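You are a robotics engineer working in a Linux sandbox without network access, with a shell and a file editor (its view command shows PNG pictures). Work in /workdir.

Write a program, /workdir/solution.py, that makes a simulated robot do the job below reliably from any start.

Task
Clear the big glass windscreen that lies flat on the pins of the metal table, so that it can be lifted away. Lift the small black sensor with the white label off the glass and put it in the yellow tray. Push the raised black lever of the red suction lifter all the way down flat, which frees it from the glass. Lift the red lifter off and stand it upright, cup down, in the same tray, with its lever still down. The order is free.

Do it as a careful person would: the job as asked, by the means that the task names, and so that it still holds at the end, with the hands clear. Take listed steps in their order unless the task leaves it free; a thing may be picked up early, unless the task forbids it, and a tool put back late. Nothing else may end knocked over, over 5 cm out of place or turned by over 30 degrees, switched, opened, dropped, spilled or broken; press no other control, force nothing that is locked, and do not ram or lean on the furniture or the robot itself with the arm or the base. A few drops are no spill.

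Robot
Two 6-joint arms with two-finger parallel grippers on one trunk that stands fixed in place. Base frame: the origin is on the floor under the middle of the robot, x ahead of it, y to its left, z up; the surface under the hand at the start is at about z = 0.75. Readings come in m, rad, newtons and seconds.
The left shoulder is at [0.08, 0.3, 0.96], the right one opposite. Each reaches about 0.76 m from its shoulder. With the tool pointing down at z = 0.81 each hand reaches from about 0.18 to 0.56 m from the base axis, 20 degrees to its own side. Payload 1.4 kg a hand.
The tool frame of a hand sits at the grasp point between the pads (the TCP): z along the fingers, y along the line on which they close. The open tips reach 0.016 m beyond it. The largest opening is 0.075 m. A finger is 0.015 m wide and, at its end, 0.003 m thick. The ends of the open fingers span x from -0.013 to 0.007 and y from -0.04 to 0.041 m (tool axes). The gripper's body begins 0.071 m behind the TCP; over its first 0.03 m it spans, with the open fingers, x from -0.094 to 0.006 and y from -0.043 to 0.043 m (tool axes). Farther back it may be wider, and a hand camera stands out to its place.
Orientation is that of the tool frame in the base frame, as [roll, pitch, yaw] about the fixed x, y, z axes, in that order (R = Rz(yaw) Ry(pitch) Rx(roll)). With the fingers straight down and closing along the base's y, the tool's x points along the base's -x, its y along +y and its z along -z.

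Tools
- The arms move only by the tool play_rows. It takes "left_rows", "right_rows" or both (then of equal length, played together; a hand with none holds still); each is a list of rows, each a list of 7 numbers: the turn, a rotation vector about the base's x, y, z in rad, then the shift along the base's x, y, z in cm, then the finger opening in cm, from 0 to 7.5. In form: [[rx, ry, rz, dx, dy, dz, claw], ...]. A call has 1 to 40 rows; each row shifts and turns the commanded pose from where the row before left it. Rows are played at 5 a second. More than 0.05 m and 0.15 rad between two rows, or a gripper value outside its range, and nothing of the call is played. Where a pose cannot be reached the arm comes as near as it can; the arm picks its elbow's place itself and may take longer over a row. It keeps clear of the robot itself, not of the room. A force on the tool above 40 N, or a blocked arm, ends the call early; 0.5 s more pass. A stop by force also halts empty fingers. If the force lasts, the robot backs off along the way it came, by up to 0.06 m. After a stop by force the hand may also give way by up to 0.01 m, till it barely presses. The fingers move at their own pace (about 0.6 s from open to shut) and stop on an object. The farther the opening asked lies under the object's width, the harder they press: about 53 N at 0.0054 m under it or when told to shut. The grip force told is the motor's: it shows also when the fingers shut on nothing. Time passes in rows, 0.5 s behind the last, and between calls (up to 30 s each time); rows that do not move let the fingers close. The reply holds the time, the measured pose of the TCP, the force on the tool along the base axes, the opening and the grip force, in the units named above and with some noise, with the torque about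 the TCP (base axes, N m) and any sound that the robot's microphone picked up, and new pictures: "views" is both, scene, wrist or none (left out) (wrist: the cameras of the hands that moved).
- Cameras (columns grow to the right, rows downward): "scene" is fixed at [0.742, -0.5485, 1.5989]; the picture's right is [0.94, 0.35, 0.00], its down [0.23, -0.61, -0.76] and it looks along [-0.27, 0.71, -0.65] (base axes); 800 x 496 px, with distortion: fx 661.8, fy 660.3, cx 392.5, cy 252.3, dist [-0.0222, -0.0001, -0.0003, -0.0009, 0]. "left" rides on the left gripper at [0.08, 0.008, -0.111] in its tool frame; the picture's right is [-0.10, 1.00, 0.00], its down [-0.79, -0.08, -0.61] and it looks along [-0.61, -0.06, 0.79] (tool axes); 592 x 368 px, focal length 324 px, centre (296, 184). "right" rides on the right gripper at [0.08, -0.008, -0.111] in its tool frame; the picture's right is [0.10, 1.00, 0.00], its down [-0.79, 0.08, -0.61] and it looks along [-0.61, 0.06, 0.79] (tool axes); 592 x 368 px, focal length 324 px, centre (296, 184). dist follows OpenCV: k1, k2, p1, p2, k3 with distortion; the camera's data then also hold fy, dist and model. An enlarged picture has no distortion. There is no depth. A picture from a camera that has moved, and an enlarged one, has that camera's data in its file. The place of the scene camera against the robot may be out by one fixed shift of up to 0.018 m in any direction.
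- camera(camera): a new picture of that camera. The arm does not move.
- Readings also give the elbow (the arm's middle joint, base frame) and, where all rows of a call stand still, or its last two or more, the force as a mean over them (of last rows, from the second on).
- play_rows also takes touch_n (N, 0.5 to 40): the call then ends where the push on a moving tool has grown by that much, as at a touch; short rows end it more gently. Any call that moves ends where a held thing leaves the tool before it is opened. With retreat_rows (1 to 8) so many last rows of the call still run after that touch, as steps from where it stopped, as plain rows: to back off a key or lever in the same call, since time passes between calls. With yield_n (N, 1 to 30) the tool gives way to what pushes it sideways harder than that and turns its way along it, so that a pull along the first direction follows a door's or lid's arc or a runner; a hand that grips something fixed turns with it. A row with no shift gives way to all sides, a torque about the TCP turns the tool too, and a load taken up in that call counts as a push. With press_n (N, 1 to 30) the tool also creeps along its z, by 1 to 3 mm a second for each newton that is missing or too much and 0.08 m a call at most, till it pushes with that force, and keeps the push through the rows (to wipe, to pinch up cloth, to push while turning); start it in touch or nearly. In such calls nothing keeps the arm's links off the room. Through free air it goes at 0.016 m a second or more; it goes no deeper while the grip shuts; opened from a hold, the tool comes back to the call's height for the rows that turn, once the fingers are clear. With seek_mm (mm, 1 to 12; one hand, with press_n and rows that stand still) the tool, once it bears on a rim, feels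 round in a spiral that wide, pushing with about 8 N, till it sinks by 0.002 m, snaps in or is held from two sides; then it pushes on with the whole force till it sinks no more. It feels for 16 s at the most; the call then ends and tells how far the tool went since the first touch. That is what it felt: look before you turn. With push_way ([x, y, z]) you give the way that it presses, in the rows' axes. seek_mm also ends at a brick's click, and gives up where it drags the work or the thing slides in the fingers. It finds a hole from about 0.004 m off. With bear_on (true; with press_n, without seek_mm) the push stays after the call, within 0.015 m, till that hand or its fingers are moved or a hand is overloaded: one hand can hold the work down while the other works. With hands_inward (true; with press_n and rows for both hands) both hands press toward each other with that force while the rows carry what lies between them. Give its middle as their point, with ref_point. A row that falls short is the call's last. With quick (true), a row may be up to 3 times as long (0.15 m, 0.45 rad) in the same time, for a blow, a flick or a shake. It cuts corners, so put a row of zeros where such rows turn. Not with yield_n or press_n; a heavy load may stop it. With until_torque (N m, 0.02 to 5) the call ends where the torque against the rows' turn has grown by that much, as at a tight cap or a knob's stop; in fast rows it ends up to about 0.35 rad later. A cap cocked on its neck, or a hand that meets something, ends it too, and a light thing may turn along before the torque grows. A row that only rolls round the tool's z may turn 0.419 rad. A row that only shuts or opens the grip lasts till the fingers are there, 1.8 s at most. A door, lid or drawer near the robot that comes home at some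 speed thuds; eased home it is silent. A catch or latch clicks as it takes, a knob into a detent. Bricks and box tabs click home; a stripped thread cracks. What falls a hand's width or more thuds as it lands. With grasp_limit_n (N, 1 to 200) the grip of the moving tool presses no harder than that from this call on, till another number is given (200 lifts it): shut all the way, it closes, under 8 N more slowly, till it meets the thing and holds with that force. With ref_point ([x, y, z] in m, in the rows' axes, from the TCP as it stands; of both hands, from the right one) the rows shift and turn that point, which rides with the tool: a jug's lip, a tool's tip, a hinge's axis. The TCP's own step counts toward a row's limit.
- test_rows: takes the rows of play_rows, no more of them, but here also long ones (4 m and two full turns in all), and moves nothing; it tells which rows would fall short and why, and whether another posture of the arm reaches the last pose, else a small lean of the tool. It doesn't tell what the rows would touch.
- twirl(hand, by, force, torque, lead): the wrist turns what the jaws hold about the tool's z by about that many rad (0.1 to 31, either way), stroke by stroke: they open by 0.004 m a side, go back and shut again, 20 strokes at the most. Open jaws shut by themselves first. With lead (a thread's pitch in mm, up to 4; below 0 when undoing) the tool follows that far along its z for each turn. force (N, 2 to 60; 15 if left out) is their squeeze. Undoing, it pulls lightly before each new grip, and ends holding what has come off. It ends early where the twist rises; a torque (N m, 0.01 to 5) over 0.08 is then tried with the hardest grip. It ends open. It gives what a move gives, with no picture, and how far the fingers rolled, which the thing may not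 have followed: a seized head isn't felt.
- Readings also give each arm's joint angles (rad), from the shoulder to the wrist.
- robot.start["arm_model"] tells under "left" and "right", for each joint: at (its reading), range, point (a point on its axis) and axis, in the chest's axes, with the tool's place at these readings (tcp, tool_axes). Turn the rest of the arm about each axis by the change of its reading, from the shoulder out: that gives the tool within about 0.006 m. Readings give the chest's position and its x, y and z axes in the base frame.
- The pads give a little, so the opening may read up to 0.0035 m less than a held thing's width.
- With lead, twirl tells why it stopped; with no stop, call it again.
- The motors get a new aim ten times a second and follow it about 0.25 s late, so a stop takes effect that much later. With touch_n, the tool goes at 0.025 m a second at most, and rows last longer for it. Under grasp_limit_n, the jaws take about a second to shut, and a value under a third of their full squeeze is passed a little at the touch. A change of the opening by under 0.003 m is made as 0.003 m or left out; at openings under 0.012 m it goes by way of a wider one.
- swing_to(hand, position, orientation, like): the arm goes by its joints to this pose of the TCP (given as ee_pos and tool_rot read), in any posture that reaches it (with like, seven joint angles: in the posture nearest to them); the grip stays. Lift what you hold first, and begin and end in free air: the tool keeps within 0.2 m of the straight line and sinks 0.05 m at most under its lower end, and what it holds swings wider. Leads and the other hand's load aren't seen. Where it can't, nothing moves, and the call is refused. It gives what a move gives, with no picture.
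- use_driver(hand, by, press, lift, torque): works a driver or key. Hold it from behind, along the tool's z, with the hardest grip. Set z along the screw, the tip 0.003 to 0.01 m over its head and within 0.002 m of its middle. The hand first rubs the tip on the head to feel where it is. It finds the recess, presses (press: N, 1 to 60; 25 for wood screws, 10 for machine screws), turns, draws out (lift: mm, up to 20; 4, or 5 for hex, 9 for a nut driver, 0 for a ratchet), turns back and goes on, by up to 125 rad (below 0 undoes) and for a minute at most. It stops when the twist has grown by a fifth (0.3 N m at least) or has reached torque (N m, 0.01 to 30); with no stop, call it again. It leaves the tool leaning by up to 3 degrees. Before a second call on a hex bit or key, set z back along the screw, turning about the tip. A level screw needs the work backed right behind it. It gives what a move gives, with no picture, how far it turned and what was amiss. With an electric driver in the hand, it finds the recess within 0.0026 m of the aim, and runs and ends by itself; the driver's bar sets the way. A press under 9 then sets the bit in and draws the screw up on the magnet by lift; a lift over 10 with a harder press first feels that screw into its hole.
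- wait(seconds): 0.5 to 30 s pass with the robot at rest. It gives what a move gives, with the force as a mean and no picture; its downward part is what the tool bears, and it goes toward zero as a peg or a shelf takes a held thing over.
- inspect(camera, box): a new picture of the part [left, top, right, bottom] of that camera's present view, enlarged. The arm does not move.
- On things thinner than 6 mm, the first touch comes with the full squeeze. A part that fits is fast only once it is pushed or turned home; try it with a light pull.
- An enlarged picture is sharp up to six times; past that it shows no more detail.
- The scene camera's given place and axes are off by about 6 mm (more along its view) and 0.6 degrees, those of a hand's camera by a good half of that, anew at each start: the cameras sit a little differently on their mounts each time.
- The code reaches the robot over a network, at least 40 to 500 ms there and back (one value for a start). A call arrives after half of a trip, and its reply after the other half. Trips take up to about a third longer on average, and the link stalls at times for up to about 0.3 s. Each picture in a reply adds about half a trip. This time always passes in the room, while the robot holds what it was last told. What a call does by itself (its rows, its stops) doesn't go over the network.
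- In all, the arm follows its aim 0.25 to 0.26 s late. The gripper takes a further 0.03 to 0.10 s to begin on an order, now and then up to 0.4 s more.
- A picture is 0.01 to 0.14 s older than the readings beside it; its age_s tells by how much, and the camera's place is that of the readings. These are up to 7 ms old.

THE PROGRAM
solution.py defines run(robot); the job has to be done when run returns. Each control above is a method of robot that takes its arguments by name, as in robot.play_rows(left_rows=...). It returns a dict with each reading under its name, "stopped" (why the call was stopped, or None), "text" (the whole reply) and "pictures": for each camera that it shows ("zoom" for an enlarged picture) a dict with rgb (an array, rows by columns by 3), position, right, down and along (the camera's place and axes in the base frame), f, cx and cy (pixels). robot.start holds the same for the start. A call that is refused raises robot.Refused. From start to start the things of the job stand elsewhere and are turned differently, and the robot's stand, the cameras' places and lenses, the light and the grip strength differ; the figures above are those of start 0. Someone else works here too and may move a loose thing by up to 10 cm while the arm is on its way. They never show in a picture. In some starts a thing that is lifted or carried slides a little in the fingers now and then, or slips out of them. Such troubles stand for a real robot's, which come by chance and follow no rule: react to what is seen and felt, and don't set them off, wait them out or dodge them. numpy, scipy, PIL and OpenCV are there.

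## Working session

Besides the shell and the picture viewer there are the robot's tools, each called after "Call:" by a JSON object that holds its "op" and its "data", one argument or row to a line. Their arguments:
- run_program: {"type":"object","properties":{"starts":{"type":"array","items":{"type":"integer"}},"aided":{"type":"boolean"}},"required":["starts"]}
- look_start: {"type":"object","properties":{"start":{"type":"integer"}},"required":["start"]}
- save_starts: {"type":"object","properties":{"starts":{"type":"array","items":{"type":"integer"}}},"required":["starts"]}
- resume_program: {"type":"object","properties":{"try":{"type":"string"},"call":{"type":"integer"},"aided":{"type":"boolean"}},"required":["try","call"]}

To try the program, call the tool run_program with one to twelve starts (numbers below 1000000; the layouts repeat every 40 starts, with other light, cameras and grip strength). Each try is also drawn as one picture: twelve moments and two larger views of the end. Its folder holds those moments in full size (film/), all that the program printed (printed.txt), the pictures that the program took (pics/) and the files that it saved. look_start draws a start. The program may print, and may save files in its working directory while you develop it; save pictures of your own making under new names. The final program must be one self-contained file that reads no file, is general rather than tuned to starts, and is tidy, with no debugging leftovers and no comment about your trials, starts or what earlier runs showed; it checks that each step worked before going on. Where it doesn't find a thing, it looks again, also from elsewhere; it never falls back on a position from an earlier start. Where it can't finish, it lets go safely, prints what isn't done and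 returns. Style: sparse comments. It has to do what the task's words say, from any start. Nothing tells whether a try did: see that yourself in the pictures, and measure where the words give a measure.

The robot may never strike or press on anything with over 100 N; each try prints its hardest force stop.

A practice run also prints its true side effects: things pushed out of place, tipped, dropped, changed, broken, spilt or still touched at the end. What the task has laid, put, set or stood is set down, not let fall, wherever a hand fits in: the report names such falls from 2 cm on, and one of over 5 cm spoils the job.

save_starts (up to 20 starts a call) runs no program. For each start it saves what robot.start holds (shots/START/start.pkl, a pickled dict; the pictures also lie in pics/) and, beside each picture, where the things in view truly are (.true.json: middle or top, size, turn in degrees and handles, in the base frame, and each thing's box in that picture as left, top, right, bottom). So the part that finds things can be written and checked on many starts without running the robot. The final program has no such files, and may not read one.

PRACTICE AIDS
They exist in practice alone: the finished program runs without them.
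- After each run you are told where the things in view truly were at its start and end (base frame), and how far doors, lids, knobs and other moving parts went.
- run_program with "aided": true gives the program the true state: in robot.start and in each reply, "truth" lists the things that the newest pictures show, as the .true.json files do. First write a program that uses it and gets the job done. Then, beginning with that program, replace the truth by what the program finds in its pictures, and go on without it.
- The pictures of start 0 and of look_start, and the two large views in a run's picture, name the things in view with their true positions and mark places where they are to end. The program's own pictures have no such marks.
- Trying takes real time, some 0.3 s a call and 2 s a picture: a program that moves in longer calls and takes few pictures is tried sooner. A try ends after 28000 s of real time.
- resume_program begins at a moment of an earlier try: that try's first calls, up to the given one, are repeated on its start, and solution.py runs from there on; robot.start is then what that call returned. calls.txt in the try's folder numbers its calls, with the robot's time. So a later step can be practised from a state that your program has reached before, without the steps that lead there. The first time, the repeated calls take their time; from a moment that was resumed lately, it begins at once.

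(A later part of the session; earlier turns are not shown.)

```bash
cd /workdir && cat dev/src/6_plans.py dev/src/4_room.py
```

```text
# ---------------------------------------------------------------- plans

TIP, PINCH, BAR_GRIP = np.array([-0.002, 0, 0.015]), np.array([-0.002, 0, 0.009]), np.array([-0.003, 0, -0.002])
BAR_CLAW, LIFTER_WEIGHT, LEVER_PRESS = 0.048, 3.0, 0.056
LEVER_ARC = np.array([52, 42, 30, 15, 0]) * DEG
CUP_CORNERS, SENSOR_CORNER = np.transpose(grid((-0.026, 0.026), (-0.006, 0.006))), np.array([0.063, 0.038])
CARGO = dict(sensor=SENSOR_SPHERES, lifter=LIFTER_SPHERES)

Plan = namedtuple('Plan', 'cost arm stages hold claw', defaults=[np.inf, None, None, None, None])


def cheapest(plans):
    return min(plans, key=lambda plan: plan.cost, default=Plan())


def strain(value, least, ample):
    """0 for an ample value, 1 for the least that will do, prohibitive below that."""
    return np.where(value < least, np.inf, (np.maximum(ample - value, 0) / (ample - least)) ** 2)


def bearing(origin, target):
    way = position(target) - position(origin)
    return np.arctan2(way[..., Y], way[..., X])


def sensor_reach(azimuth):
    """From the sensor's middle to its edge."""
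    return 1 / np.maximum(np.abs(np.cos(azimuth)) / SENSOR_HALF[X], np.abs(np.sin(azimuth)) / SENSOR_HALF[Y])


def tipped(hold, half, angle):
    """Tips a thing over its far bottom edge, so that the hand that holds it leans less."""
    away = turn(Z, heading(hold @ turn(Y, -np.pi / 2)))
    return away @ shift(x=half) @ turn(Y, angle) @ shift(x=-half) @ inverse(away)


class Planner:
    """Finds tool poses and ways that are in reach and clear. A hold is the tool's pose in a thing's frame."""

    def __init__(self, belief, arms):
        self.belief, self.arms = belief, arms
        self.lever = LEVER_RAISED
        self.random = np.random.default_rng(0)

    def obstacles(self, ignore=()):
        belief, ignore = self.belief, [*ignore, *(arm.held for arm in self.arms)]
        if 'station' not in belief.anchor:
            return [block(np.eye(4), (0.2, 2), (-2, 2), (0, 1.0))]
        blocks = fixture_blocks(belief.station())
        for name, shape in dict(tray=tray_blocks, sensor=sensor_blocks, lifter=lifter_blocks).items():
            if name in belief.anchor and name not in ignore:
                blocks += shape(belief.pose(name))
        if 'lifter' not in ignore and 'lever' not in ignore:
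            blocks += lever_blocks(belief.pose('lifter'), self.lever)
        return blocks

    def clearance(self, arm, q, claw, cargo=None, ignore=(), shun=(), working=False):
        """The arm's least gap. At work, the fingertips and the cargo (name, hold) may come closer than the rest."""
        frames = self.belief.frames(arm.side, q, arm.load)
        spheres = hand_spheres(claw, self.belief.camera(arm.side))
        ends, body = (spheres_at(frames[-1], spheres[near]) for near in (spheres[:, Z] > -0.025, spheres[:, Z] <= -0.025))
        if cargo:
            ends = np.concatenate([ends, spheres_at(raised(frames[-1], 0.007 * working) @ inverse(cargo[1]),
                                                    CARGO[cargo[0]])], -2)
        links = np.concatenate([spheres_at(frames[k], spheres) for k, spheres in LINK_SPHERES.items()], -2)
        room = self.obstacles([*ignore, cargo and cargo[0]]) + list(shun)
        other = next(arm_blocks(forward(idle.base, PARKED[idle.side])) for idle in self.arms if idle is not arm)
        robot = other + trunk_blocks() + [post(arm.base, 0, 0, 0.055, (-0.12, 0.05))]
        return np.min([gap(room + robot, ends) * (3 if working else 1), gap(room + robot, body), gap(room + other, links)], 0)

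    def choose(self, arm, stages, cost, claw, elbow=0.3, **options):
        """The cheapest of the candidates, and its number; stages[k][i] is the k-th tool pose of candidate i."""
        stages, usable = np.array(stages), np.flatnonzero(np.isfinite(cost))
        q = arm.solve(stages[:, usable])
        cost = cost[usable] + strain(slack(q).min(0), 0.03, 0.25) + strain(q[..., 2].min(0), elbow, elbow + 0.5)
        order, best, number = np.argsort(cost), Plan(), None
        for first in range(0, min(len(order), 1200), 40):
            batch = order[first:first + 40]
            if cost[batch[0]] >= best.cost:
                break
            gaps = self.clearance(arm, q[:, batch], claw, working=True, **options).min(0)
            total = cost[batch] + strain(gaps, 0.008, 0.025)
            if total.min() < best.cost:
                number = usable[batch[total.argmin()]]
                best = Plan(total.min(), arm, stages[:, number], claw=claw)
        return best, number

    # ------------------------------------------------------------ ways and views

    def upright(self, arm, q):
        if arm.held != 'lifter':
            return np.full(q.shape[:-1], True)
        return tilt(arm.tool(q) @ inverse(arm.hold)) < 28 * DEG

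    def route(self, arm, goal, margin):
        """Joint angles that lead to the goal: the shortest clear chain through random raised poses."""
        ends, n = np.array([arm.goal, goal]), 150
        end_gaps = self.clearance(arm, ends, *arm.state())

        def clear(q):
            away = np.linalg.norm(position(arm.tool(q))[:, None] - position(arm.tool(ends)), axis=-1)
            needed = np.minimum(margin, (end_gaps - 0.003 + 0.2 * away).min(1))
            return (self.clearance(arm, q, *arm.state()) > needed) & self.upright(arm, q)

        T = arm.tool(ends[0] + np.clip(self.random.uniform(-0.5, 1.5, (n, 1)), 0, 1) * (ends[1] - ends[0]))
        inward = (position(arm.base) - position(T)) * [1, 1, 0] * self.random.uniform(0, 0.6, (n, 1))
        offset = (inward + self.random.uniform([-0.07, -0.07, 0], [0.07, 0.07, 0.4], (n, 3))) * self.random.random((n, 1))
        vias = arm.solve(shift(*offset.T) @ T)
        nods = self.random.uniform([-0.2, -0.6, -0.1, -0.2, -0.2, -0.3], [0.2, -0.2, 0.5, 0.2, 0.2, 0.3], (n // 3, 6))
        vias = np.vstack([vias[vias[:, 2] > 0], np.resize(ends, nods.shape) + nods * self.random.random((n // 3, 1))])
        vias = np.clip(vias, JOINT_LOW + 0.05, JOINT_HIGH - 0.05)
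        nodes = np.vstack([ends, vias[clear(vias)]])
        crowding = 0.05 + 4 * np.maximum(0, margin + 0.03 - self.clearance(arm, nodes, *arm.state()))
        lengths = np.linalg.norm((nodes[:, None] - nodes) * [0.5, 0.5, 0.3, 0.2, 0.2, 0.1], axis=-1) + crowding + crowding[:, None]
        checked = set()
        for _ in range(400):
            onward, chain = dijkstra(lengths, indices=1, return_predecessors=True)[1], [0]
            while onward[chain[-1]] >= 0:
                chain.append(onward[chain[-1]])
            if chain[-1] != 1:
                break
            legs = {(i, j): np.linspace(nodes[i], nodes[j], 3 + int(np.abs(nodes[i] - nodes[j]).sum() / 0.08))
                    for i, j in zip(chain, chain[1:])}
            blocked = [leg for leg in legs if leg not in checked and not clear(legs[leg]).all()]
            checked.update(legs)
            if not blocked:
                return np.vstack(list(legs.values()))
            for i, j in blocked:
                lengths[i, j] = lengths[j, i] = np.inf
        if margin > 0.015:
            return self.route(arm, goal, 0.7 * margin)
        raise Setback(f'the {arm.side} arm finds no clear way')

    def showing(self, arm, q, marks):
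        """The share of the marks that the hand's camera shows, clear of the picture's rim, the fingers and the cargo."""
        free = cv2.distanceTransform(np.pad(arm.unhidden()[1:-1, 1:-1], 1).astype(np.uint8), cv2.DIST_L2, 3)
        return arm.lens.sample(np.minimum(free / 20, 1), apply(inverse(arm.tool(q) @ self.belief.camera(arm.side)), marks)).mean(1)

    def viewpoint(self, arm, marks, name, near, margin, tried=()):
        """Joint angles, not far from `near`, at which the hand's camera has a close and steep view of the marks."""
        spread = np.array([0.3, 0.45, 0.55, 0.7, 0.5, 0.9])
        q = near + self.random.normal(size=(20000, 6)) * spread * self.random.uniform(0.3, 1.5, (20000, 1))
        q = q[(slack(q) > 0.08) & (q[:, 2] > (0.6 if arm.held else 0.4))]
        q = np.vstack([arm.goal, q[self.upright(arm, q)]])
        eyes = position(arm.tool(q) @ self.belief.camera(arm.side))
        distance = np.linalg.norm(eyes - marks.mean(0), axis=1)
        cost = (3 * strain(self.showing(arm, q, marks), 0.3, 1) + strain((eyes[:, Z] - marks[:, Z].mean()) / distance, 0.35, 0.8)
                + 4 * distance + 0.2 * np.linalg.norm((q - near) / spread, axis=1))
        for eye in tried:
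            cost += 2 * (np.linalg.norm(eyes - eye, axis=1) < 0.08)
        best = np.argsort(cost)[:600]
        openings = [arm.state()] if arm.held else [(0, None), (OPEN, None)]
        best = best[np.min([self.clearance(arm, q[best], *state) for state in openings], 0) > margin][:60]
        rays = marks + np.linspace(0.05, 0.95, 40)[:, None, None, None] * (eyes[best, None] - marks)
        hidden = (distances(self.obstacles([name]), rays) < 0.004).any(0).mean(1)
        cost = cost[best] + 4 * hidden
        if not np.isfinite(cost).any():
            raise Setback(f'the {arm.side} arm finds no view of the {name}')
        return q[best[cost.argmin()]]

    # ------------------------------------------------------------ the sensor

    def sensor_grasp(self, arm, S):
        """Stages: before the sensor, round it, lifted."""
        face, skew, lean, inset = grid(np.arange(4), np.array([-20, -13, -6, 0, 6, 13, 20]) * DEG,
                                       np.arange(0, 71, 5) * DEG, (0, 0.005, 0.01))
        length, width = SENSOR_HALF[face % 2], SENSOR_HALF[1 - face % 2]
        facing = turn(Z, face * np.pi / 2)
        hold = placed(pointing(0, lean), np.c_[-inset, 0 * lean, 0.0105 + 0.004 * np.sin(lean)], PINCH)
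        G = S @ facing @ turn(Z, skew) @ hold
        cost = (strain(length - inset - width * np.tan(np.abs(skew)), 0.007, 0.023) + strain(-np.abs(skew), -25 * DEG, 0)
                + 2 * strain(-lean, -72 * DEG, -30 * DEG))
        plan, i = self.choose(arm, [raised(G, 0.03) @ shift(z=-0.02), G, raised(G, 0.04)], cost, OPEN)
        return plan if i is None else plan._replace(hold=facing[i] @ hold[i])

    def sensor_drag(self, arm, S):
        """Draws the sensor into reach with a finger on its top, hooked over the far edge if the arm gets that far.
        Stages: over it, on it, half way, there."""
        belief, station, homeward = self.belief, self.belief.station(), bearing(S, arm.base)
        way, length = grid(homeward + np.array([-30, -15, 0, 15, 30]) * DEG, (0.04, 0.07, 0.1, 0.13, 0.16))
        paths = position(S) + np.linspace(0, 1, 8)[:, None, None] * (length * [np.cos(way), np.sin(way), 0 * way]).T
        free = apply(inverse(station), paths[-1])[:, X] > GLASS_EDGE + 0.045
        if belief.support('lifter') == 'glass':
            free &= np.linalg.norm((paths - position(belief.pose('lifter')))[-4:, :, :2], axis=-1).min(0) > 0.115
        ends = [belief.resting(SENSOR, 'glass', x, y, heading(S)) for x, y, _ in paths[-1, free]]
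        later = np.array([self.sensor_grasp(arm, E).cost for E in ends]) + 3 * length[free] + np.abs(way[free] - homeward)
        lean, roll, swerve, out = grid(np.r_[48:68:4, 67:77:1.5] * DEG, np.array([-95, -88, -80, -70, 70, 80, 88, 95]) * DEG,
                                       np.array([-22, -14, -7, 0, 7, 14, 22]) * DEG, np.arange(-0.016, 0.049, 0.003))
        azimuth = homeward + np.pi + swerve
        over = out - sensor_reach(azimuth - heading(S))
        touch = np.c_[out * np.cos(azimuth), out * np.sin(azimuth), 0.002 - np.maximum(over, 0) * np.tan(80 * DEG - lean)]
        unhooked = (over < 0.008) * (2.5 + 3 * strain(out, -0.018, 0.012) + strain(np.abs(roll), 65 * DEG, 85 * DEG))
        cost = strain(-over, -0.014, -0.012) + unhooked + strain(-lean, -80 * DEG, -50 * DEG)
        shun = [post(belief.pose('lifter'), 0, 0, 0.075, (0, 0.115))] if belief.support('lifter') == 'glass' else []

        def stage(P, lean):
            return placed(pointing(azimuth, lean, roll), position(P @ shift(z=SENSOR_HEIGHT)) + touch, TIP)

        plans = []
        for k in np.argsort(later)[:4]:
            stages = [stage(raised(S, 0.025), lean + 6 * DEG), stage(S, lean), stage(line(S, ends[k], 3)[1], np.minimum(lean, 68 * DEG)),
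                      stage(ends[k], np.minimum(lean, 62 * DEG))]
            plans.append(self.choose(arm, stages, cost + later[k], 0, 0.2, ignore=['sensor'], shun=shun)[0])
        return cheapest(plans)

    def sensor_spots(self, arm, hold, cup_costs):
        """Stages: over the tray, set down in a corner, drawn back. Leaves room for the cup at one of CUP_CORNERS."""
        tray = self.belief.pose('tray') @ shift(z=TRAY_FLOOR)
        gaps = (0.006, 0.01, 0.015, 0.022, 0.035)
        sx, sy, gx, gy, quarter, askew, tip = grid((-1, 1), (-1, 1), gaps[:4], gaps, np.arange(4) * np.pi / 2,
                                                   np.array([-25, -12, 0, 12, 25]) * DEG, np.array([0, 12, 22, 32]) * DEG)
        turned = turn(Z, quarter + askew)
        reach = TRAY_HALF - TRAY_WALL - np.abs(turned[:, :2, :2]) @ SENSOR_HALF
        S = shift(sx * (reach[:, X] - gx), sy * (reach[:, Y] - gy)) @ turned
        cups = CUP_CORNERS if self.belief.support('lifter') != 'tray' else position(inverse(tray) @ self.belief.pose('lifter'))[None, :2]
        room = distances(sensor_blocks(np.eye(4)), apply(inverse(S), np.c_[cups, np.zeros(len(cups))])) - CUP_RADIUS
        cost = ((cup_costs + 2 * strain(room, 0.003, 0.018)).min(1) + strain(np.minimum(gx, gy), 0.004, 0.012)
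                + strain(-tip, -35 * DEG, 0))
        return self.setting(arm, 'sensor', hold, tray @ S, tip, cost)

    def tray_middle(self, arm):
        yaw, tip = grid(np.arange(0, 360, 10) * DEG, np.array([0, 12, 22, 32]) * DEG)
        S = self.belief.pose('tray') @ shift(z=TRAY_FLOOR) @ turn(Z, yaw)
        return self.setting(arm, 'sensor', arm.hold, S, tip, strain(-tip, -35 * DEG, 0))

    def table_spots(self, arm):
        """Sets the cargo down on the free table, if possible where the other arm reaches it too."""
        other = next(idle for idle in self.arms if idle is not arm)
        most, room = (30 * DEG, 0.06) if arm.held == 'sensor' else (16 * DEG, 0.09)
        x, y, yaw, tip = grid(np.arange(0.23, 0.55, 0.03), np.arange(-0.32, 0.33, 0.04), np.arange(0, 360, 20) * DEG, (0, most / 2, most))
        S = shift(x, y, TABLE_TOP) @ turn(Z, yaw)
        on_table = np.isfinite(self.belief.ground('table', x - room, y) + self.belief.ground('table', x, y))
        cost = (np.where(on_table, 0, np.inf) + strain(-tip, -1.2 * most, 0)
                + 5 * np.maximum(0, np.linalg.norm(position(S) - position(other.base), axis=1) - 0.4))
        if 'tray' in self.belief.anchor:
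            tray = block(self.belief.pose('tray'), (-TRAY_HALF[X], TRAY_HALF[X]), (-TRAY_HALF[Y], TRAY_HALF[Y]), (-1, 1))
            cost += strain(distances([tray], position(S)), room, room + 0.04)
        return self.setting(arm, arm.held, arm.hold, S, tip, cost)

    def setting(self, arm, name, hold, rests, tip, cost):
        if name == 'sensor':
            across = np.abs(hold[:2, Y])
            half, claw, elbow = SENSOR_HALF @ across[::-1], 2 * SENSOR_HALF @ across + 0.011, 0.3
        else:
            half, claw, elbow = CUP_RADIUS, BAR_CLAW, 0.55
        T = rests @ tipped(hold, half, tip) @ hold
        clear = raised(T, 0.05) if name == 'sensor' else T @ shift(z=-0.045)
        return self.choose(arm, [raised(T, 0.055), T, clear], cost, claw, elbow, cargo=(name, hold))[0]

    # ------------------------------------------------------------ the lifter

    def lever_push(self, arm):
        """Stages: over the lever, along its arc, drawn back."""
        swerve, lean, roll = grid(np.arange(-64, 65, 8) * DEG, np.arange(41, 70, 4) * DEG, np.array([-90, -70, 70, 90]) * DEG)
        arc = position(shift(z=PIVOT_HEIGHT) @ turn(Y, LEVER_ARC) @ shift(-LEVER_PRESS, 0, 0.003))
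        points = [(-0.032, 0, 0.108), *arc, (-0.08, 0, 0.09)]
        stages = [self.belief.pose('lifter') @ placed(pointing(swerve, lean, roll), point, TIP) for point in points]
        cost = strain(-np.abs(swerve), -65 * DEG, -10 * DEG) + strain(-np.abs(lean - 53 * DEG), -20 * DEG, 0)
        return self.choose(arm, stages, cost, 0, ignore=['lever'])[0]

    def bar_grasps(self, arm, ignore=()):
        """One for each lean and roll. Stages: before the bar, round it, lifted."""
        (skew, along), plans = grid(np.arange(-54, 55, 6) * DEG, (-0.016, -0.008, 0, 0.008, 0.016)), []
        for lean, roll in zip(*grid(np.array([0, 15, 30, 40, 48, 55, 62, 70]) * DEG, (-np.pi / 2, np.pi / 2))):
            hold = placed(pointing(0, lean, roll) @ turn(Y, skew), position(shift(0, along, BAR_HEIGHT)), BAR_GRIP)
            G = self.belief.pose('lifter') @ hold
            cost = 2 * strain(-np.abs(skew), -55 * DEG, 0) + strain(-np.abs(along), -0.02, 0)
            plan, i = self.choose(arm, [G @ shift(z=-0.05), G, raised(G, 0.045)], cost, BAR_CLAW, 0.5, ignore=ignore)
            plans += [] if i is None else [plan._replace(hold=hold[i])]
        return plans

    def cup_places(self):
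        """Places in the tray, and the room that the cup has round it there."""
        belief = self.belief
        places = np.transpose(grid(np.arange(-11, 12) * 0.003, np.arange(-4, 5) * 0.003))
        room = (TRAY_HALF - TRAY_WALL - np.abs(places)).min(1)
        middles = apply(belief.pose('tray'), np.c_[places, 0 * room + TRAY_FLOOR])
        return places, np.minimum(room, distances(sensor_blocks(belief.pose('sensor')), middles)) - CUP_RADIUS

    def lifter_spots(self, arm, hold, corner=None):
        """Stages: over the tray, stood in it, drawn back."""
        places, sensor_follows = CUP_CORNERS if corner is None else corner[None], False
        room = (TRAY_HALF - TRAY_WALL - np.abs(places)).min(1) - CUP_RADIUS
        if corner is None and self.belief.support('sensor') == 'tray':
            places, room = self.cup_places()
        elif corner is None:
            sensor_follows = True
        k, yaw, tip = grid(np.argsort(-room)[:24], np.arange(0, 360, 8) * DEG, np.array([0, 8, 16]) * DEG)
        cost = 4 * strain(room[k], 0.003, 0.017) + 1.5 * strain(-tip, -18 * DEG, 0)
        rests = shift(*places[k].T, TRAY_FLOOR) @ turn(Z, yaw)
        if sensor_follows:
            lever_end = position(rests @ shift(x=-LEVER_LENGTH))[:, :2]
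            cost += 2 * strain(np.linalg.norm(lever_end + np.sign(places[k]) * SENSOR_CORNER, axis=1), 0.03, 0.07)
        return self.setting(arm, 'lifter', hold, self.belief.pose('tray') @ rests, tip, cost)


# ---------------------------------------------------------------- clearance

def strand(points, radius, spacing=0.012):
    """Spheres (x, y, z, radius) along a polyline."""
    points = np.array(points, float)
    runs = [np.linspace(a, b, 2 + int(np.linalg.norm(b - a) / spacing))[1:] for a, b in zip(points, points[1:])]
    points = np.vstack([points[:1]] + runs)
    return np.c_[points, np.full(len(points), radius)]


def finger(sign, opening):
    y = opening / 2
    edges = [[(0.0055, y, 0.0155), (0.0055, y, -0.071)],
             [(0.0055, y + 0.003, 0.0155), (0.0055, y + 0.009, -0.02), (0.0055, y + 0.021, -0.06)],
             [(-0.004, y + 0.002, 0.0155), (-0.014, y + 0.005, 0), (-0.04, y + 0.013, -0.03), (-0.09, y + 0.02, -0.06)]]
    return np.vstack([strand(edge, 0, 0.016) for edge in edges]) * [1, sign, 1, 1]


def hand_spheres(opening, camera):
    housing = position(camera @ shift(z=-0.013))
    palm = [(0, -0.036, -0.08), (0, 0.036, -0.08), (-0.088, 0.036, -0.08), (-0.088, -0.036, -0.08), (0, -0.036, -0.08)]
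    return np.vstack([finger(-1, opening), finger(1, opening), strand(palm, 0.008, 0.025),
                      strand([(-0.044, 0, -0.125), (-0.044, 0, -0.175)], 0.038, 0.03),
                      strand([(-0.02, 0, -0.125), housing], 0.006, 0.02), [[*housing, 0.016]]])


LINK_SPHERES = {1: strand([(0, 0, 0), (0, 0, UPPER_ARM)], 0.045, 0.06),
                2: strand([(-0.03, 0, 0), (-0.05, 0, 0.06), (0, 0, FOREARM)], 0.04, 0.05),
                3: np.array([[-0.03, 0, 0.04, 0.04]]),
                4: np.array([[-0.05, 0, 0, 0.04]])}
LIFTER_SPHERES = np.c_[np.vstack([ring(CUP_RADIUS, 0, 28), ring(0.03, 0, 6),
                                  [(-LEVER_LENGTH, y, PIVOT_HEIGHT - 0.003) for y in (-0.013, 0.013)]]), np.zeros(36)]
SENSOR_SPHERES = np.vstack([strand([(x * SENSOR_HALF[0], y * SENSOR_HALF[1], z)
                                    for x, y in ((-1, -1), (1, -1), (1, 1), (-1, 1), (-1, -1))], 0, 0.015)
                            for z in (0, SENSOR_HEIGHT)])


def spheres_at(T, spheres):
    points = apply(T, spheres[:, :3])
    return np.concatenate([points, np.broadcast_to(spheres[:, 3:], points.shape[:-1] + (1,))], -1)


def block(frame, x, y, z, rounding=0.0):
    """An upright block between the given bounds in a frame."""
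    bounds = np.array([x, y, z], float)
    return inverse(frame @ shift(*bounds.mean(1))), (bounds[:, 1] - bounds[:, 0]) / 2, rounding


def post(frame, x, y, radius, z):
    return block(frame, (x - radius, x + radius), (y - radius, y + radius), z, radius)


def distances(blocks, points):
    """From each point to the nearest block; negative inside."""
    nearest = np.full(points.shape[:-1], np.inf)
    for T, half, rounding in blocks:
        x, y, z = np.moveaxis(np.abs(points @ T[:3, :3].T + T[:3, 3]) - half + [rounding, rounding, 0], -1, 0)
        flat = np.hypot(np.maximum(x, 0), np.maximum(y, 0)) + np.minimum(np.maximum(x, y), 0) - rounding
        nearest = np.minimum(nearest, np.hypot(np.maximum(flat, 0), np.maximum(z, 0)) + np.minimum(np.maximum(flat, z), 0))
    return nearest


def gap(blocks, spheres):
    return (distances(blocks, spheres[..., :3]) - spheres[..., 3]).min(-1)


def fixture_blocks(station):
    blocks = [block(station, (-0.435, 1), (-1.5, 0.6), (0.6, TABLE_TOP)),
              block(station, (-0.04, 1), (-1.5, 0.3), (TABLE_TOP, 0.92)),
              block(station, (-0.149, -0.103), (-0.75, -0.215), (TABLE_TOP, 0.808)),
              block(station, (-0.16, -0.09), (0.16, 0.21), (TABLE_TOP, 1.005)),
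              *(post(station, -0.126, y, 0.031, (0.8, 1.0)) for y in (-0.291, -0.661))]
    bounds = (0.32, 0.08, -0.1, -0.24, -0.4, -1.2)
    for high, low in zip(bounds, bounds[1:]):
        rise = glass_height(high) - glass_height(low)
        pane = station @ shift(0, low, glass_height(low) + 0.0005) @ turn(X, rise / (high - low))
        blocks.append(block(pane, (GLASS_EDGE, 1), (0, high - low), (-0.015, 0)))
    return blocks


def trunk_blocks():
    return [block(np.eye(4), (-0.1, 0.17), (-0.43, 0.43), (0.79, 0.85)), post(np.eye(4), -0.03, 0, 0.04, (0.85, 2))]


def arm_blocks(frames):
    return [post(frames[1], 0, 0, 0.05, (-0.12, UPPER_ARM + 0.04)), post(frames[2], -0.02, 0, 0.07, (0, FOREARM + 0.06)),
            block(frames[-1], (-0.13, 0.1), (-0.06, 0.06), (-0.25, 0.016))]


def tray_blocks(T):
    (x, y), z = TRAY_HALF, (-0.02, TRAY_HEIGHT)
    return [block(T @ turn(Z, a), *sides, z) for a in (0, np.pi)
            for sides in (((x - TRAY_WALL, x), (-y, y)), ((-x, x), (y - TRAY_WALL, y)))]


def sensor_blocks(T):
    return [block(T, SENSOR_HALF[0] * np.array([-1, 1]), SENSOR_HALF[1] * np.array([-1, 1]), (-0.02, SENSOR_HEIGHT), 0.004)]


def lifter_blocks(T):
    return [post(T, 0, 0, CUP_RADIUS, (-0.02, 0.016)), post(T, 0, 0, 0.035, (0, 0.024)),
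            post(T @ shift(z=BAR_HEIGHT) @ turn(X, np.pi / 2), 0, 0, BAR_RADIUS, (-BAR_HALF, BAR_HALF)),
            *(post(T, 0, y, 0.009, (0, BAR_HEIGHT)) for y in (-0.0488, 0.0488))]


def lever_blocks(T, angle):
    return [block(T @ shift(z=PIVOT_HEIGHT) @ turn(Y, angle), (-LEVER_LENGTH, 0), (-0.013, 0.013), (-0.03, 0.003))]
```

```bash
cd /workdir && cat dev/src/7_job.py
```

```text
# ---------------------------------------------------------------- the job

DRAG_PRESS, WRIST_GIVE, WRIST_YIELD = 4.5, 11 * DEG, 1.6 * DEG
THINGS = dict(lifter=LIFTER, tray=TRAY, sensor=SENSOR)
REGIONS = dict(glass=[(0.68, 0.1), (0.68, -0.14), (0.52, -0.4), (0.4, -0.58)],
               table=[(0.38, 0.05), (0.36, -0.15), (0.36, 0.26), (0.22, -0.3)])


class Job:
    def __init__(self, robot):
        self.robot, self.belief = robot, Belief(robot.start)
        self.arms = [Arm(robot, side, self.belief) for side in SIDES]
        self.planner = Planner(self.belief, self.arms)
        self.seen = {side: set() for side in SIDES}
        self.setbacks, self.lost, self.slip, self.fumbled = Counter(), set(), 1.0, False

    # ------------------------------------------------------------ moving

    def margin(self, arm):
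        return 0.06 if not self.seen[arm.side] else 0.035 if arm.load else 0.025

    def park(self, arm):
        if np.abs(arm.goal - PARKED[arm.side]).max() > 0.05:
            arm.trim *= 0
            arm.follow(self.planner.route(arm, PARKED[arm.side], self.margin(arm)))

    def travel(self, arm, q):
        self.park(next(idle for idle in self.arms if idle is not arm))
        if not arm.held:
            arm.trim *= 0
        arm.follow(self.planner.route(arm, q, self.margin(arm)), pace=0.025 if arm.held else 0.035, rest=2)

    def approach(self, plan, thing):
        """Goes to the plan's first stage, has a last look, and returns the stages fitted to what it shows."""
        arm, stages = plan.arm, plan.stages
        relative = inverse(self.belief.pose(thing.name)) @ stages @ inverse(arm.hold)
        if not arm.held and arm.claw != plan.claw:
            arm.grip(plan.claw)
        self.travel(arm, arm.reach(stages[0]))
        confirmed = self.glance(arm, thing) or self.survey(thing)
        if not confirmed:
            self.look(arm, thing, arm.goal)
        stages = self.belief.pose(thing.name) @ relative @ arm.hold
        if np.abs(untwist(inverse(stages[1]) @ plan.stages[1]) / ([7 * DEG] * 3 + [0.015] * 3)).max() > 1:
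            raise Setback(f'the {thing.name} has moved, or what the hand holds')
        if not confirmed:
            self.travel(arm, arm.reach(stages[0]))
        arm.slide(stages[0])
        arm.settle()
        return stages

    # ------------------------------------------------------------ looking

    def survey(self, *things):
        view = self.belief.scene_view(self.robot.camera(camera='scene')['pictures']['scene'])
        held = [arm.held for arm in self.arms]
        seen = {thing.name for thing in things if thing.name not in held and self.belief.sight(thing, view)}
        self.lost -= seen
        return len(seen) == len(things)

    def glance(self, arm, thing):
        """Sights the thing with the hand's camera, and whatever else is in plain view."""
        belief, picture = self.belief, self.robot.camera(camera=arm.side)['pictures'][arm.side]
        if arm.held == 'lifter':
            arm.hold = belief.hold(picture, arm.side, arm.hold)
        view = belief.hand_view(arm.side, picture, arm.q, arm.load, arm.unhidden())
        seen = {thing.name} if belief.sight(thing, view) else set()
        for other in THINGS.values():
            if other is not thing and other.name in belief.anchor and other.name != arm.held:
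                plain = self.planner.showing(arm, arm.q[None], apply(belief.pose(other.name), other.marks))[0] > 0.7
                if plain and belief.sight(other, view, roam=False):
                    seen.add(other.name)
        self.seen[arm.side] |= seen
        self.lost -= seen
        if thing is LIFTER and 'lifter' in seen:
            self.planner.lever = lever_angle(view, inverse(view.pose(belief.x)) @ belief.pose('lifter'))
        return thing.name in seen

    def look(self, arm, thing, near):
        """Takes the hand's camera to a good view of the thing, near the joint angles of the work."""
        tried = []
        for _ in range(3):
            marks = apply(self.belief.pose(thing.name), thing.marks)
            self.travel(arm, self.planner.viewpoint(arm, marks, thing.name, near, self.margin(arm), tried))
            if self.glance(arm, thing):
                return
            tried.append(position(arm.tool() @ self.belief.camera(arm.side)))
            if self.survey(thing) and arm.held:
                return
        self.find(thing)
        raise Setback(f'the {thing.name} was not where it was expected')

    def find(self, thing):
        """Searches the glass and the table, first with the fixed camera and then with the hands' cameras."""
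        busy = [arm for arm in self.arms if arm.held]
        if not busy:
            for arm in self.arms:
                self.park(arm)
        if self.survey(thing):
            return
        for support in ('table',) if thing is TRAY else ('glass', 'table') if thing.name in self.belief.anchor else ('glass',):
            for x, y in REGIONS[support]:
                marks = ring(0.12, LIFTER_SEAT if support == 'glass' else TABLE_TOP, 10) + [x, y, 0]
                arm = busy[0] if busy else self.nearest(shift(x, y))
                try:
                    self.travel(arm, self.planner.viewpoint(arm, marks, thing.name, self.facing(arm, shift(x, y)), 0.06))
                except Setback:
                    continue
                if self.glance(arm, thing):
                    return
        self.setbacks[thing.name] += 3
        raise Setback(f'the {thing.name} is nowhere to be seen')

    def nearest(self, T):
        return min(self.arms, key=lambda arm: np.linalg.norm(position(T) - position(arm.base)))

    def facing(self, arm, T):
        return np.array([bearing(arm.base, T), 0.3, 1.3, 0.9, 0, 0])

    def acquaint(self, arm):
        """Views of the large things tell how the arm truly stands."""
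        for thing in (LIFTER, TRAY):
            if thing.name not in self.seen[arm.side]:
                self.look(arm, thing, self.facing(arm, self.belief.pose(thing.name)))

    def prepare(self, make_plan, thing):
        """Plans, looks at the thing closely with the chosen arm, and plans again."""
        plan = make_plan(self.arms)
        arm = plan.arm or self.nearest(self.belief.pose(thing.name))
        self.acquaint(arm)
        self.look(arm, thing, arm.solve(plan.stages[0]) if plan.arm and slack(arm.solve(plan.stages[0])) > 0
                  else self.facing(arm, self.belief.pose(thing.name)))
        plan = make_plan([arm])
        if not plan.arm:
            raise Setback(f'the {arm.side} arm cannot get at the {thing.name}')
        return plan

    # ------------------------------------------------------------ the sensor

    def cup_costs(self):
        if self.belief.support('lifter') == 'tray':
            return np.zeros(1)
        grasps = [grasp for arm in self.arms for grasp in self.planner.bar_grasps(arm, ignore=['lever', 'sensor'])]
        costs = np.array([min((grasp.cost + self.planner.lifter_spots(grasp.arm, grasp.hold, corner).cost
                               for grasp in grasps), default=np.inf) for corner in CUP_CORNERS])
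        return np.minimum(costs, 20) - min(costs.min(), 20)

    def sensor_plan(self, arms):
        """A grasp if there is a fair one, else a drag that leads to one."""
        S, plans = self.belief.pose('sensor'), []
        for arm in arms:
            plan = self.planner.sensor_grasp(arm, S)
            if plan.cost > 3 and self.belief.support('sensor') == 'glass':
                drag = self.planner.sensor_drag(arm, S)
                plan = cheapest([plan, drag._replace(cost=drag.cost + 1)])
            if plan.arm:
                hold = placed(pointing(0, 45 * DEG), (0, 0, 0.013), PINCH) if plan.hold is None else plan.hold
                plans.append(plan._replace(cost=plan.cost + min(3.5, self.planner.sensor_spots(arm, hold, 0).cost)))
        return cheapest(plans)

    def fetch_sensor(self):
        plan = self.prepare(self.sensor_plan, SENSOR)
        arm = plan.arm
        stages = self.approach(plan, SENSOR)
        if plan.hold is None:
            self.drag_sensor(arm, stages)
            return
        arm.slide(stages[1], pace=0.008)
        if arm.miss()[Z] > 0.012:
            arm.slide(stages[0])
            raise Setback('a finger met something on its way round the sensor')
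        arm.settle()
        arm.grip(0)
        if abs(arm.width - 2 * SENSOR_HALF @ np.abs(plan.hold[:2, Y])) > 0.005:
            arm.grip(OPEN)
            arm.slide(stages[0])
            raise Setback('the grasp missed the sensor')
        arm.held, arm.hold = 'sensor', plan.hold
        arm.slide(stages[2])

    def drag_sensor(self, arm, stages):
        """Goes only so far that the finger, slipping as it did last time, stays on the sensor's top."""
        S, path = self.belief.pose('sensor'), np.vstack([line(*stages[1:3]), line(*stages[2:])[1:]])
        tips = position(path @ shift(*TIP))
        way = (tips[-1] - tips[0]) * [1, 1, 0] / np.linalg.norm((tips[-1] - tips[0])[:2])
        room = (position(S) - tips[0]) @ way + SENSOR_HALF[X] - 0.004
        last = max(2, np.flatnonzero((tips - tips[0]) @ way * self.slip < room)[-1])
        stroke = (tips[last] - tips[0]) @ way
        press = np.clip((WRIST_GIVE + self.belief.wrist_error(arm.side)) / WRIST_YIELD, 2, DRAG_PRESS)
        arm.slide(path[0], pace=0.005)
        arm.slide(path[0], force=(0, 0, -press))
        arm.slide(*path[1:last + 1], pace=0.006, force=press * (0.7 * way - [0, 0, 1]))
        arm.slide(path[last])
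        arm.slide(path[last] @ inverse(stages[1]) @ stages[0])
        self.belief.put('sensor', self.belief.resting(SENSOR, 'glass', *(position(S) + stroke * way)[:2], heading(S)))
        self.look(arm, SENSOR, arm.goal)
        self.slip = np.clip(1.2 - (position(self.belief.pose('sensor')) - position(S)) @ way / stroke, 0.2, 1)

    def place_sensor(self, arm):
        """After a fumble the hold is in doubt: the sensor goes down where there is room, to be taken anew."""
        if self.fumbled:
            plan = cheapest([self.planner.tray_middle(arm), self.planner.table_spots(arm)])
        else:
            plan = self.planner.sensor_spots(arm, arm.hold, self.cup_costs())
        self.set_down(plan if plan.cost < 7 else self.fallback(arm, plan))

    def fallback(self, arm, plan):
        table = self.planner.table_spots(arm)
        return cheapest([plan, table._replace(cost=table.cost + 5)])

    def sensor_in_way(self):
        """Whether the sensor lies so that the lifter can't be stood beside it."""
        return not self.belief.stowed('lifter') and self.planner.cup_places()[1].max() < 0.006

    # ------------------------------------------------------------ the lifter

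    def push_lever(self):
        plan = self.prepare(lambda arms: cheapest(map(self.planner.lever_push, arms)), LIFTER)
        if self.planner.lever < LEVER_RAISED / 4:
            return
        arm = plan.arm
        stages = self.approach(plan, LIFTER)
        for stage, angle in zip(stages[1:], LEVER_ARC):
            arm.slide(stage, pace=0.005, force=(self.belief.pose('lifter') @ turn(Y, angle))[:3, Z] * -3)
        arm.slide(stages[-1])
        self.planner.lever = 0

    def lifter_plan(self, arms):
        grasps = [grasp for arm in arms for grasp in self.planner.bar_grasps(arm)]
        return cheapest(grasp._replace(cost=grasp.cost + self.planner.lifter_spots(grasp.arm, grasp.hold).cost) for grasp in grasps)

    def fetch_lifter(self):
        plan = self.prepare(self.lifter_plan, LIFTER)
        if self.planner.lever > LEVER_RAISED / 4:
            raise Setback('the lever is not down')
        arm = plan.arm
        before, around, lifted = self.approach(plan, LIFTER)
        arm.slide(around, pace=0.008)
        arm.settle()
        arm.grip(0)
        if abs(arm.width - 2 * BAR_RADIUS) > 0.004:
            arm.grip(plan.claw)
            arm.slide(before)
            raise Setback("the grasp missed the lifter's bar")
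        arm.held, arm.hold = 'lifter', inverse(self.belief.pose('lifter')) @ arm.tool()
        for share, T in zip((0.5, 1, 1), line(around, lifted, 4)[1:]):
            arm.load = share * LIFTER_WEIGHT
            arm.slide(T, pace=0.006)
        arm.settle(0.005, 2)

    def place_lifter(self, arm):
        plan = self.planner.lifter_spots(arm, arm.hold)
        self.set_down(plan if plan.arm else self.planner.table_spots(arm))

    def set_down(self, plan):
        if not plan.arm:
            raise Setback('there is no way to set it down')
        arm, thing = plan.arm, THINGS[plan.arm.held]
        over, down, back = self.approach(plan, TRAY)
        arm.slide(raised(down, 0.012), pace=0.008)
        if arm.miss()[Z] < 0.012:
            arm.settle()
            arm.slide(raised(down, -0.003), pace=0.005)
        if position(arm.tool())[Z] - position(down)[Z] > (0.02 if thing is SENSOR else 0.014):
            self.fumbled = True
            arm.slide(over)
            raise Setback(f'the {thing.name} met something on its way down')
        self.release(arm, plan.claw)
        arm.slide(back, pace=0.008)
        self.look(arm, thing, arm.goal)

    def release(self, arm, claw):
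        thing = THINGS[arm.held]
        for share in (0.5, 0) if arm.load else ():
            arm.load, arm.trim = share * arm.load, share * arm.trim
            arm.follow([arm.goal])
        T = arm.tool() @ inverse(arm.hold)
        arm.grip(claw)
        arm.forget_cargo()
        self.fumbled = False
        self.belief.put(thing.name, self.belief.resting(thing, 'table', *position(T)[:2], heading(T)))

    # ------------------------------------------------------------ the whole

    def begin(self):
        view = self.belief.scene_view(self.robot.start['pictures']['scene'])
        if self.belief.sight(LIFTER, view):
            self.belief.sight(TRAY, view)
            self.belief.sight(SENSOR, view)
        for arm in self.arms:
            arm.follow([arm.solve(raised(arm.tool(), 0.06)), arm.goal - [0, 0.55, 0, 0, 0, 0], PARKED[arm.side]])
            arm.anchor(arm.aim)

    def undone(self):
        """What is left to do, by the thing that it concerns."""
        chores, held = {}, [arm.held for arm in self.arms]
        for name in ('sensor', 'lifter'):
            if name in held or name in self.lost or not self.belief.stowed(name):
                chores[name] = f'the {name} does not stand in the tray'
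        if 'sensor' not in chores and self.sensor_in_way():
            chores['sensor'] = 'the sensor leaves no room for the lifter'
        if self.planner.lever > LEVER_RAISED / 4:
            chores['lifter'] = chores.get('lifter', 'the lifter is in the tray') + ' and its lever is not down'
        return chores

    def step(self, name):
        for thing in (LIFTER, TRAY, THINGS[name]):
            if thing.name not in self.belief.anchor or thing.name in self.lost:
                self.find(thing)
        arm = next((arm for arm in self.arms if arm.held), None)
        if arm:
            (self.place_sensor if arm.held == 'sensor' else self.place_lifter)(arm)
        elif name == 'sensor' and (self.belief.stowed('lifter') or self.sensor_plan(self.arms).cost < 12):
            self.fetch_sensor()
        elif self.planner.lever > LEVER_RAISED / 4:
            self.push_lever()
        else:
            self.fetch_lifter()

    def check_cargo(self):
        for arm in self.arms:
            if arm.emptied():
                T = arm.tool() @ inverse(arm.hold)
                support = 'glass' if np.isfinite(self.belief.ground('glass', *position(T)[:2])) else 'table'
                self.belief.put(arm.held, self.belief.resting(THINGS[arm.held], support, *position(T)[:2], heading(T)))
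                self.lost.add(arm.held)
                arm.forget_cargo()

    def finish(self):
        """Sets down what is still held and takes the hands away."""
        for arm in self.arms:
            with suppress(Setback):
                if arm.held:
                    self.set_down(self.planner.table_spots(arm))
            with suppress(Setback):
                self.park(arm)

    def run(self):
        with suppress(Setback):
            self.begin()
        for _ in range(40):
            chores = [name for name in self.undone() if self.setbacks[name] + self.setbacks['tray'] < 10]
            if not chores:
                self.finish()
                self.survey(TRAY, SENSOR, LIFTER)
                chores = [name for name in self.undone() if self.setbacks[name] + self.setbacks['tray'] < 10]
            if not chores:
                break
            name = next((arm.held for arm in self.arms if arm.held), min(chores, key=lambda name: self.setbacks[name] // 5))
            try:
                self.step(name)
            except (Setback, self.robot.Refused) as setback:
                print(f'Setback: {setback}.')
                self.setbacks[name] += 1
                self.check_cargo()
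        self.finish()
        print('Not done: ' + '; '.join(self.undone().values()) if self.undone() else 'Done.')


def run(robot):
    Job(robot).run()
```

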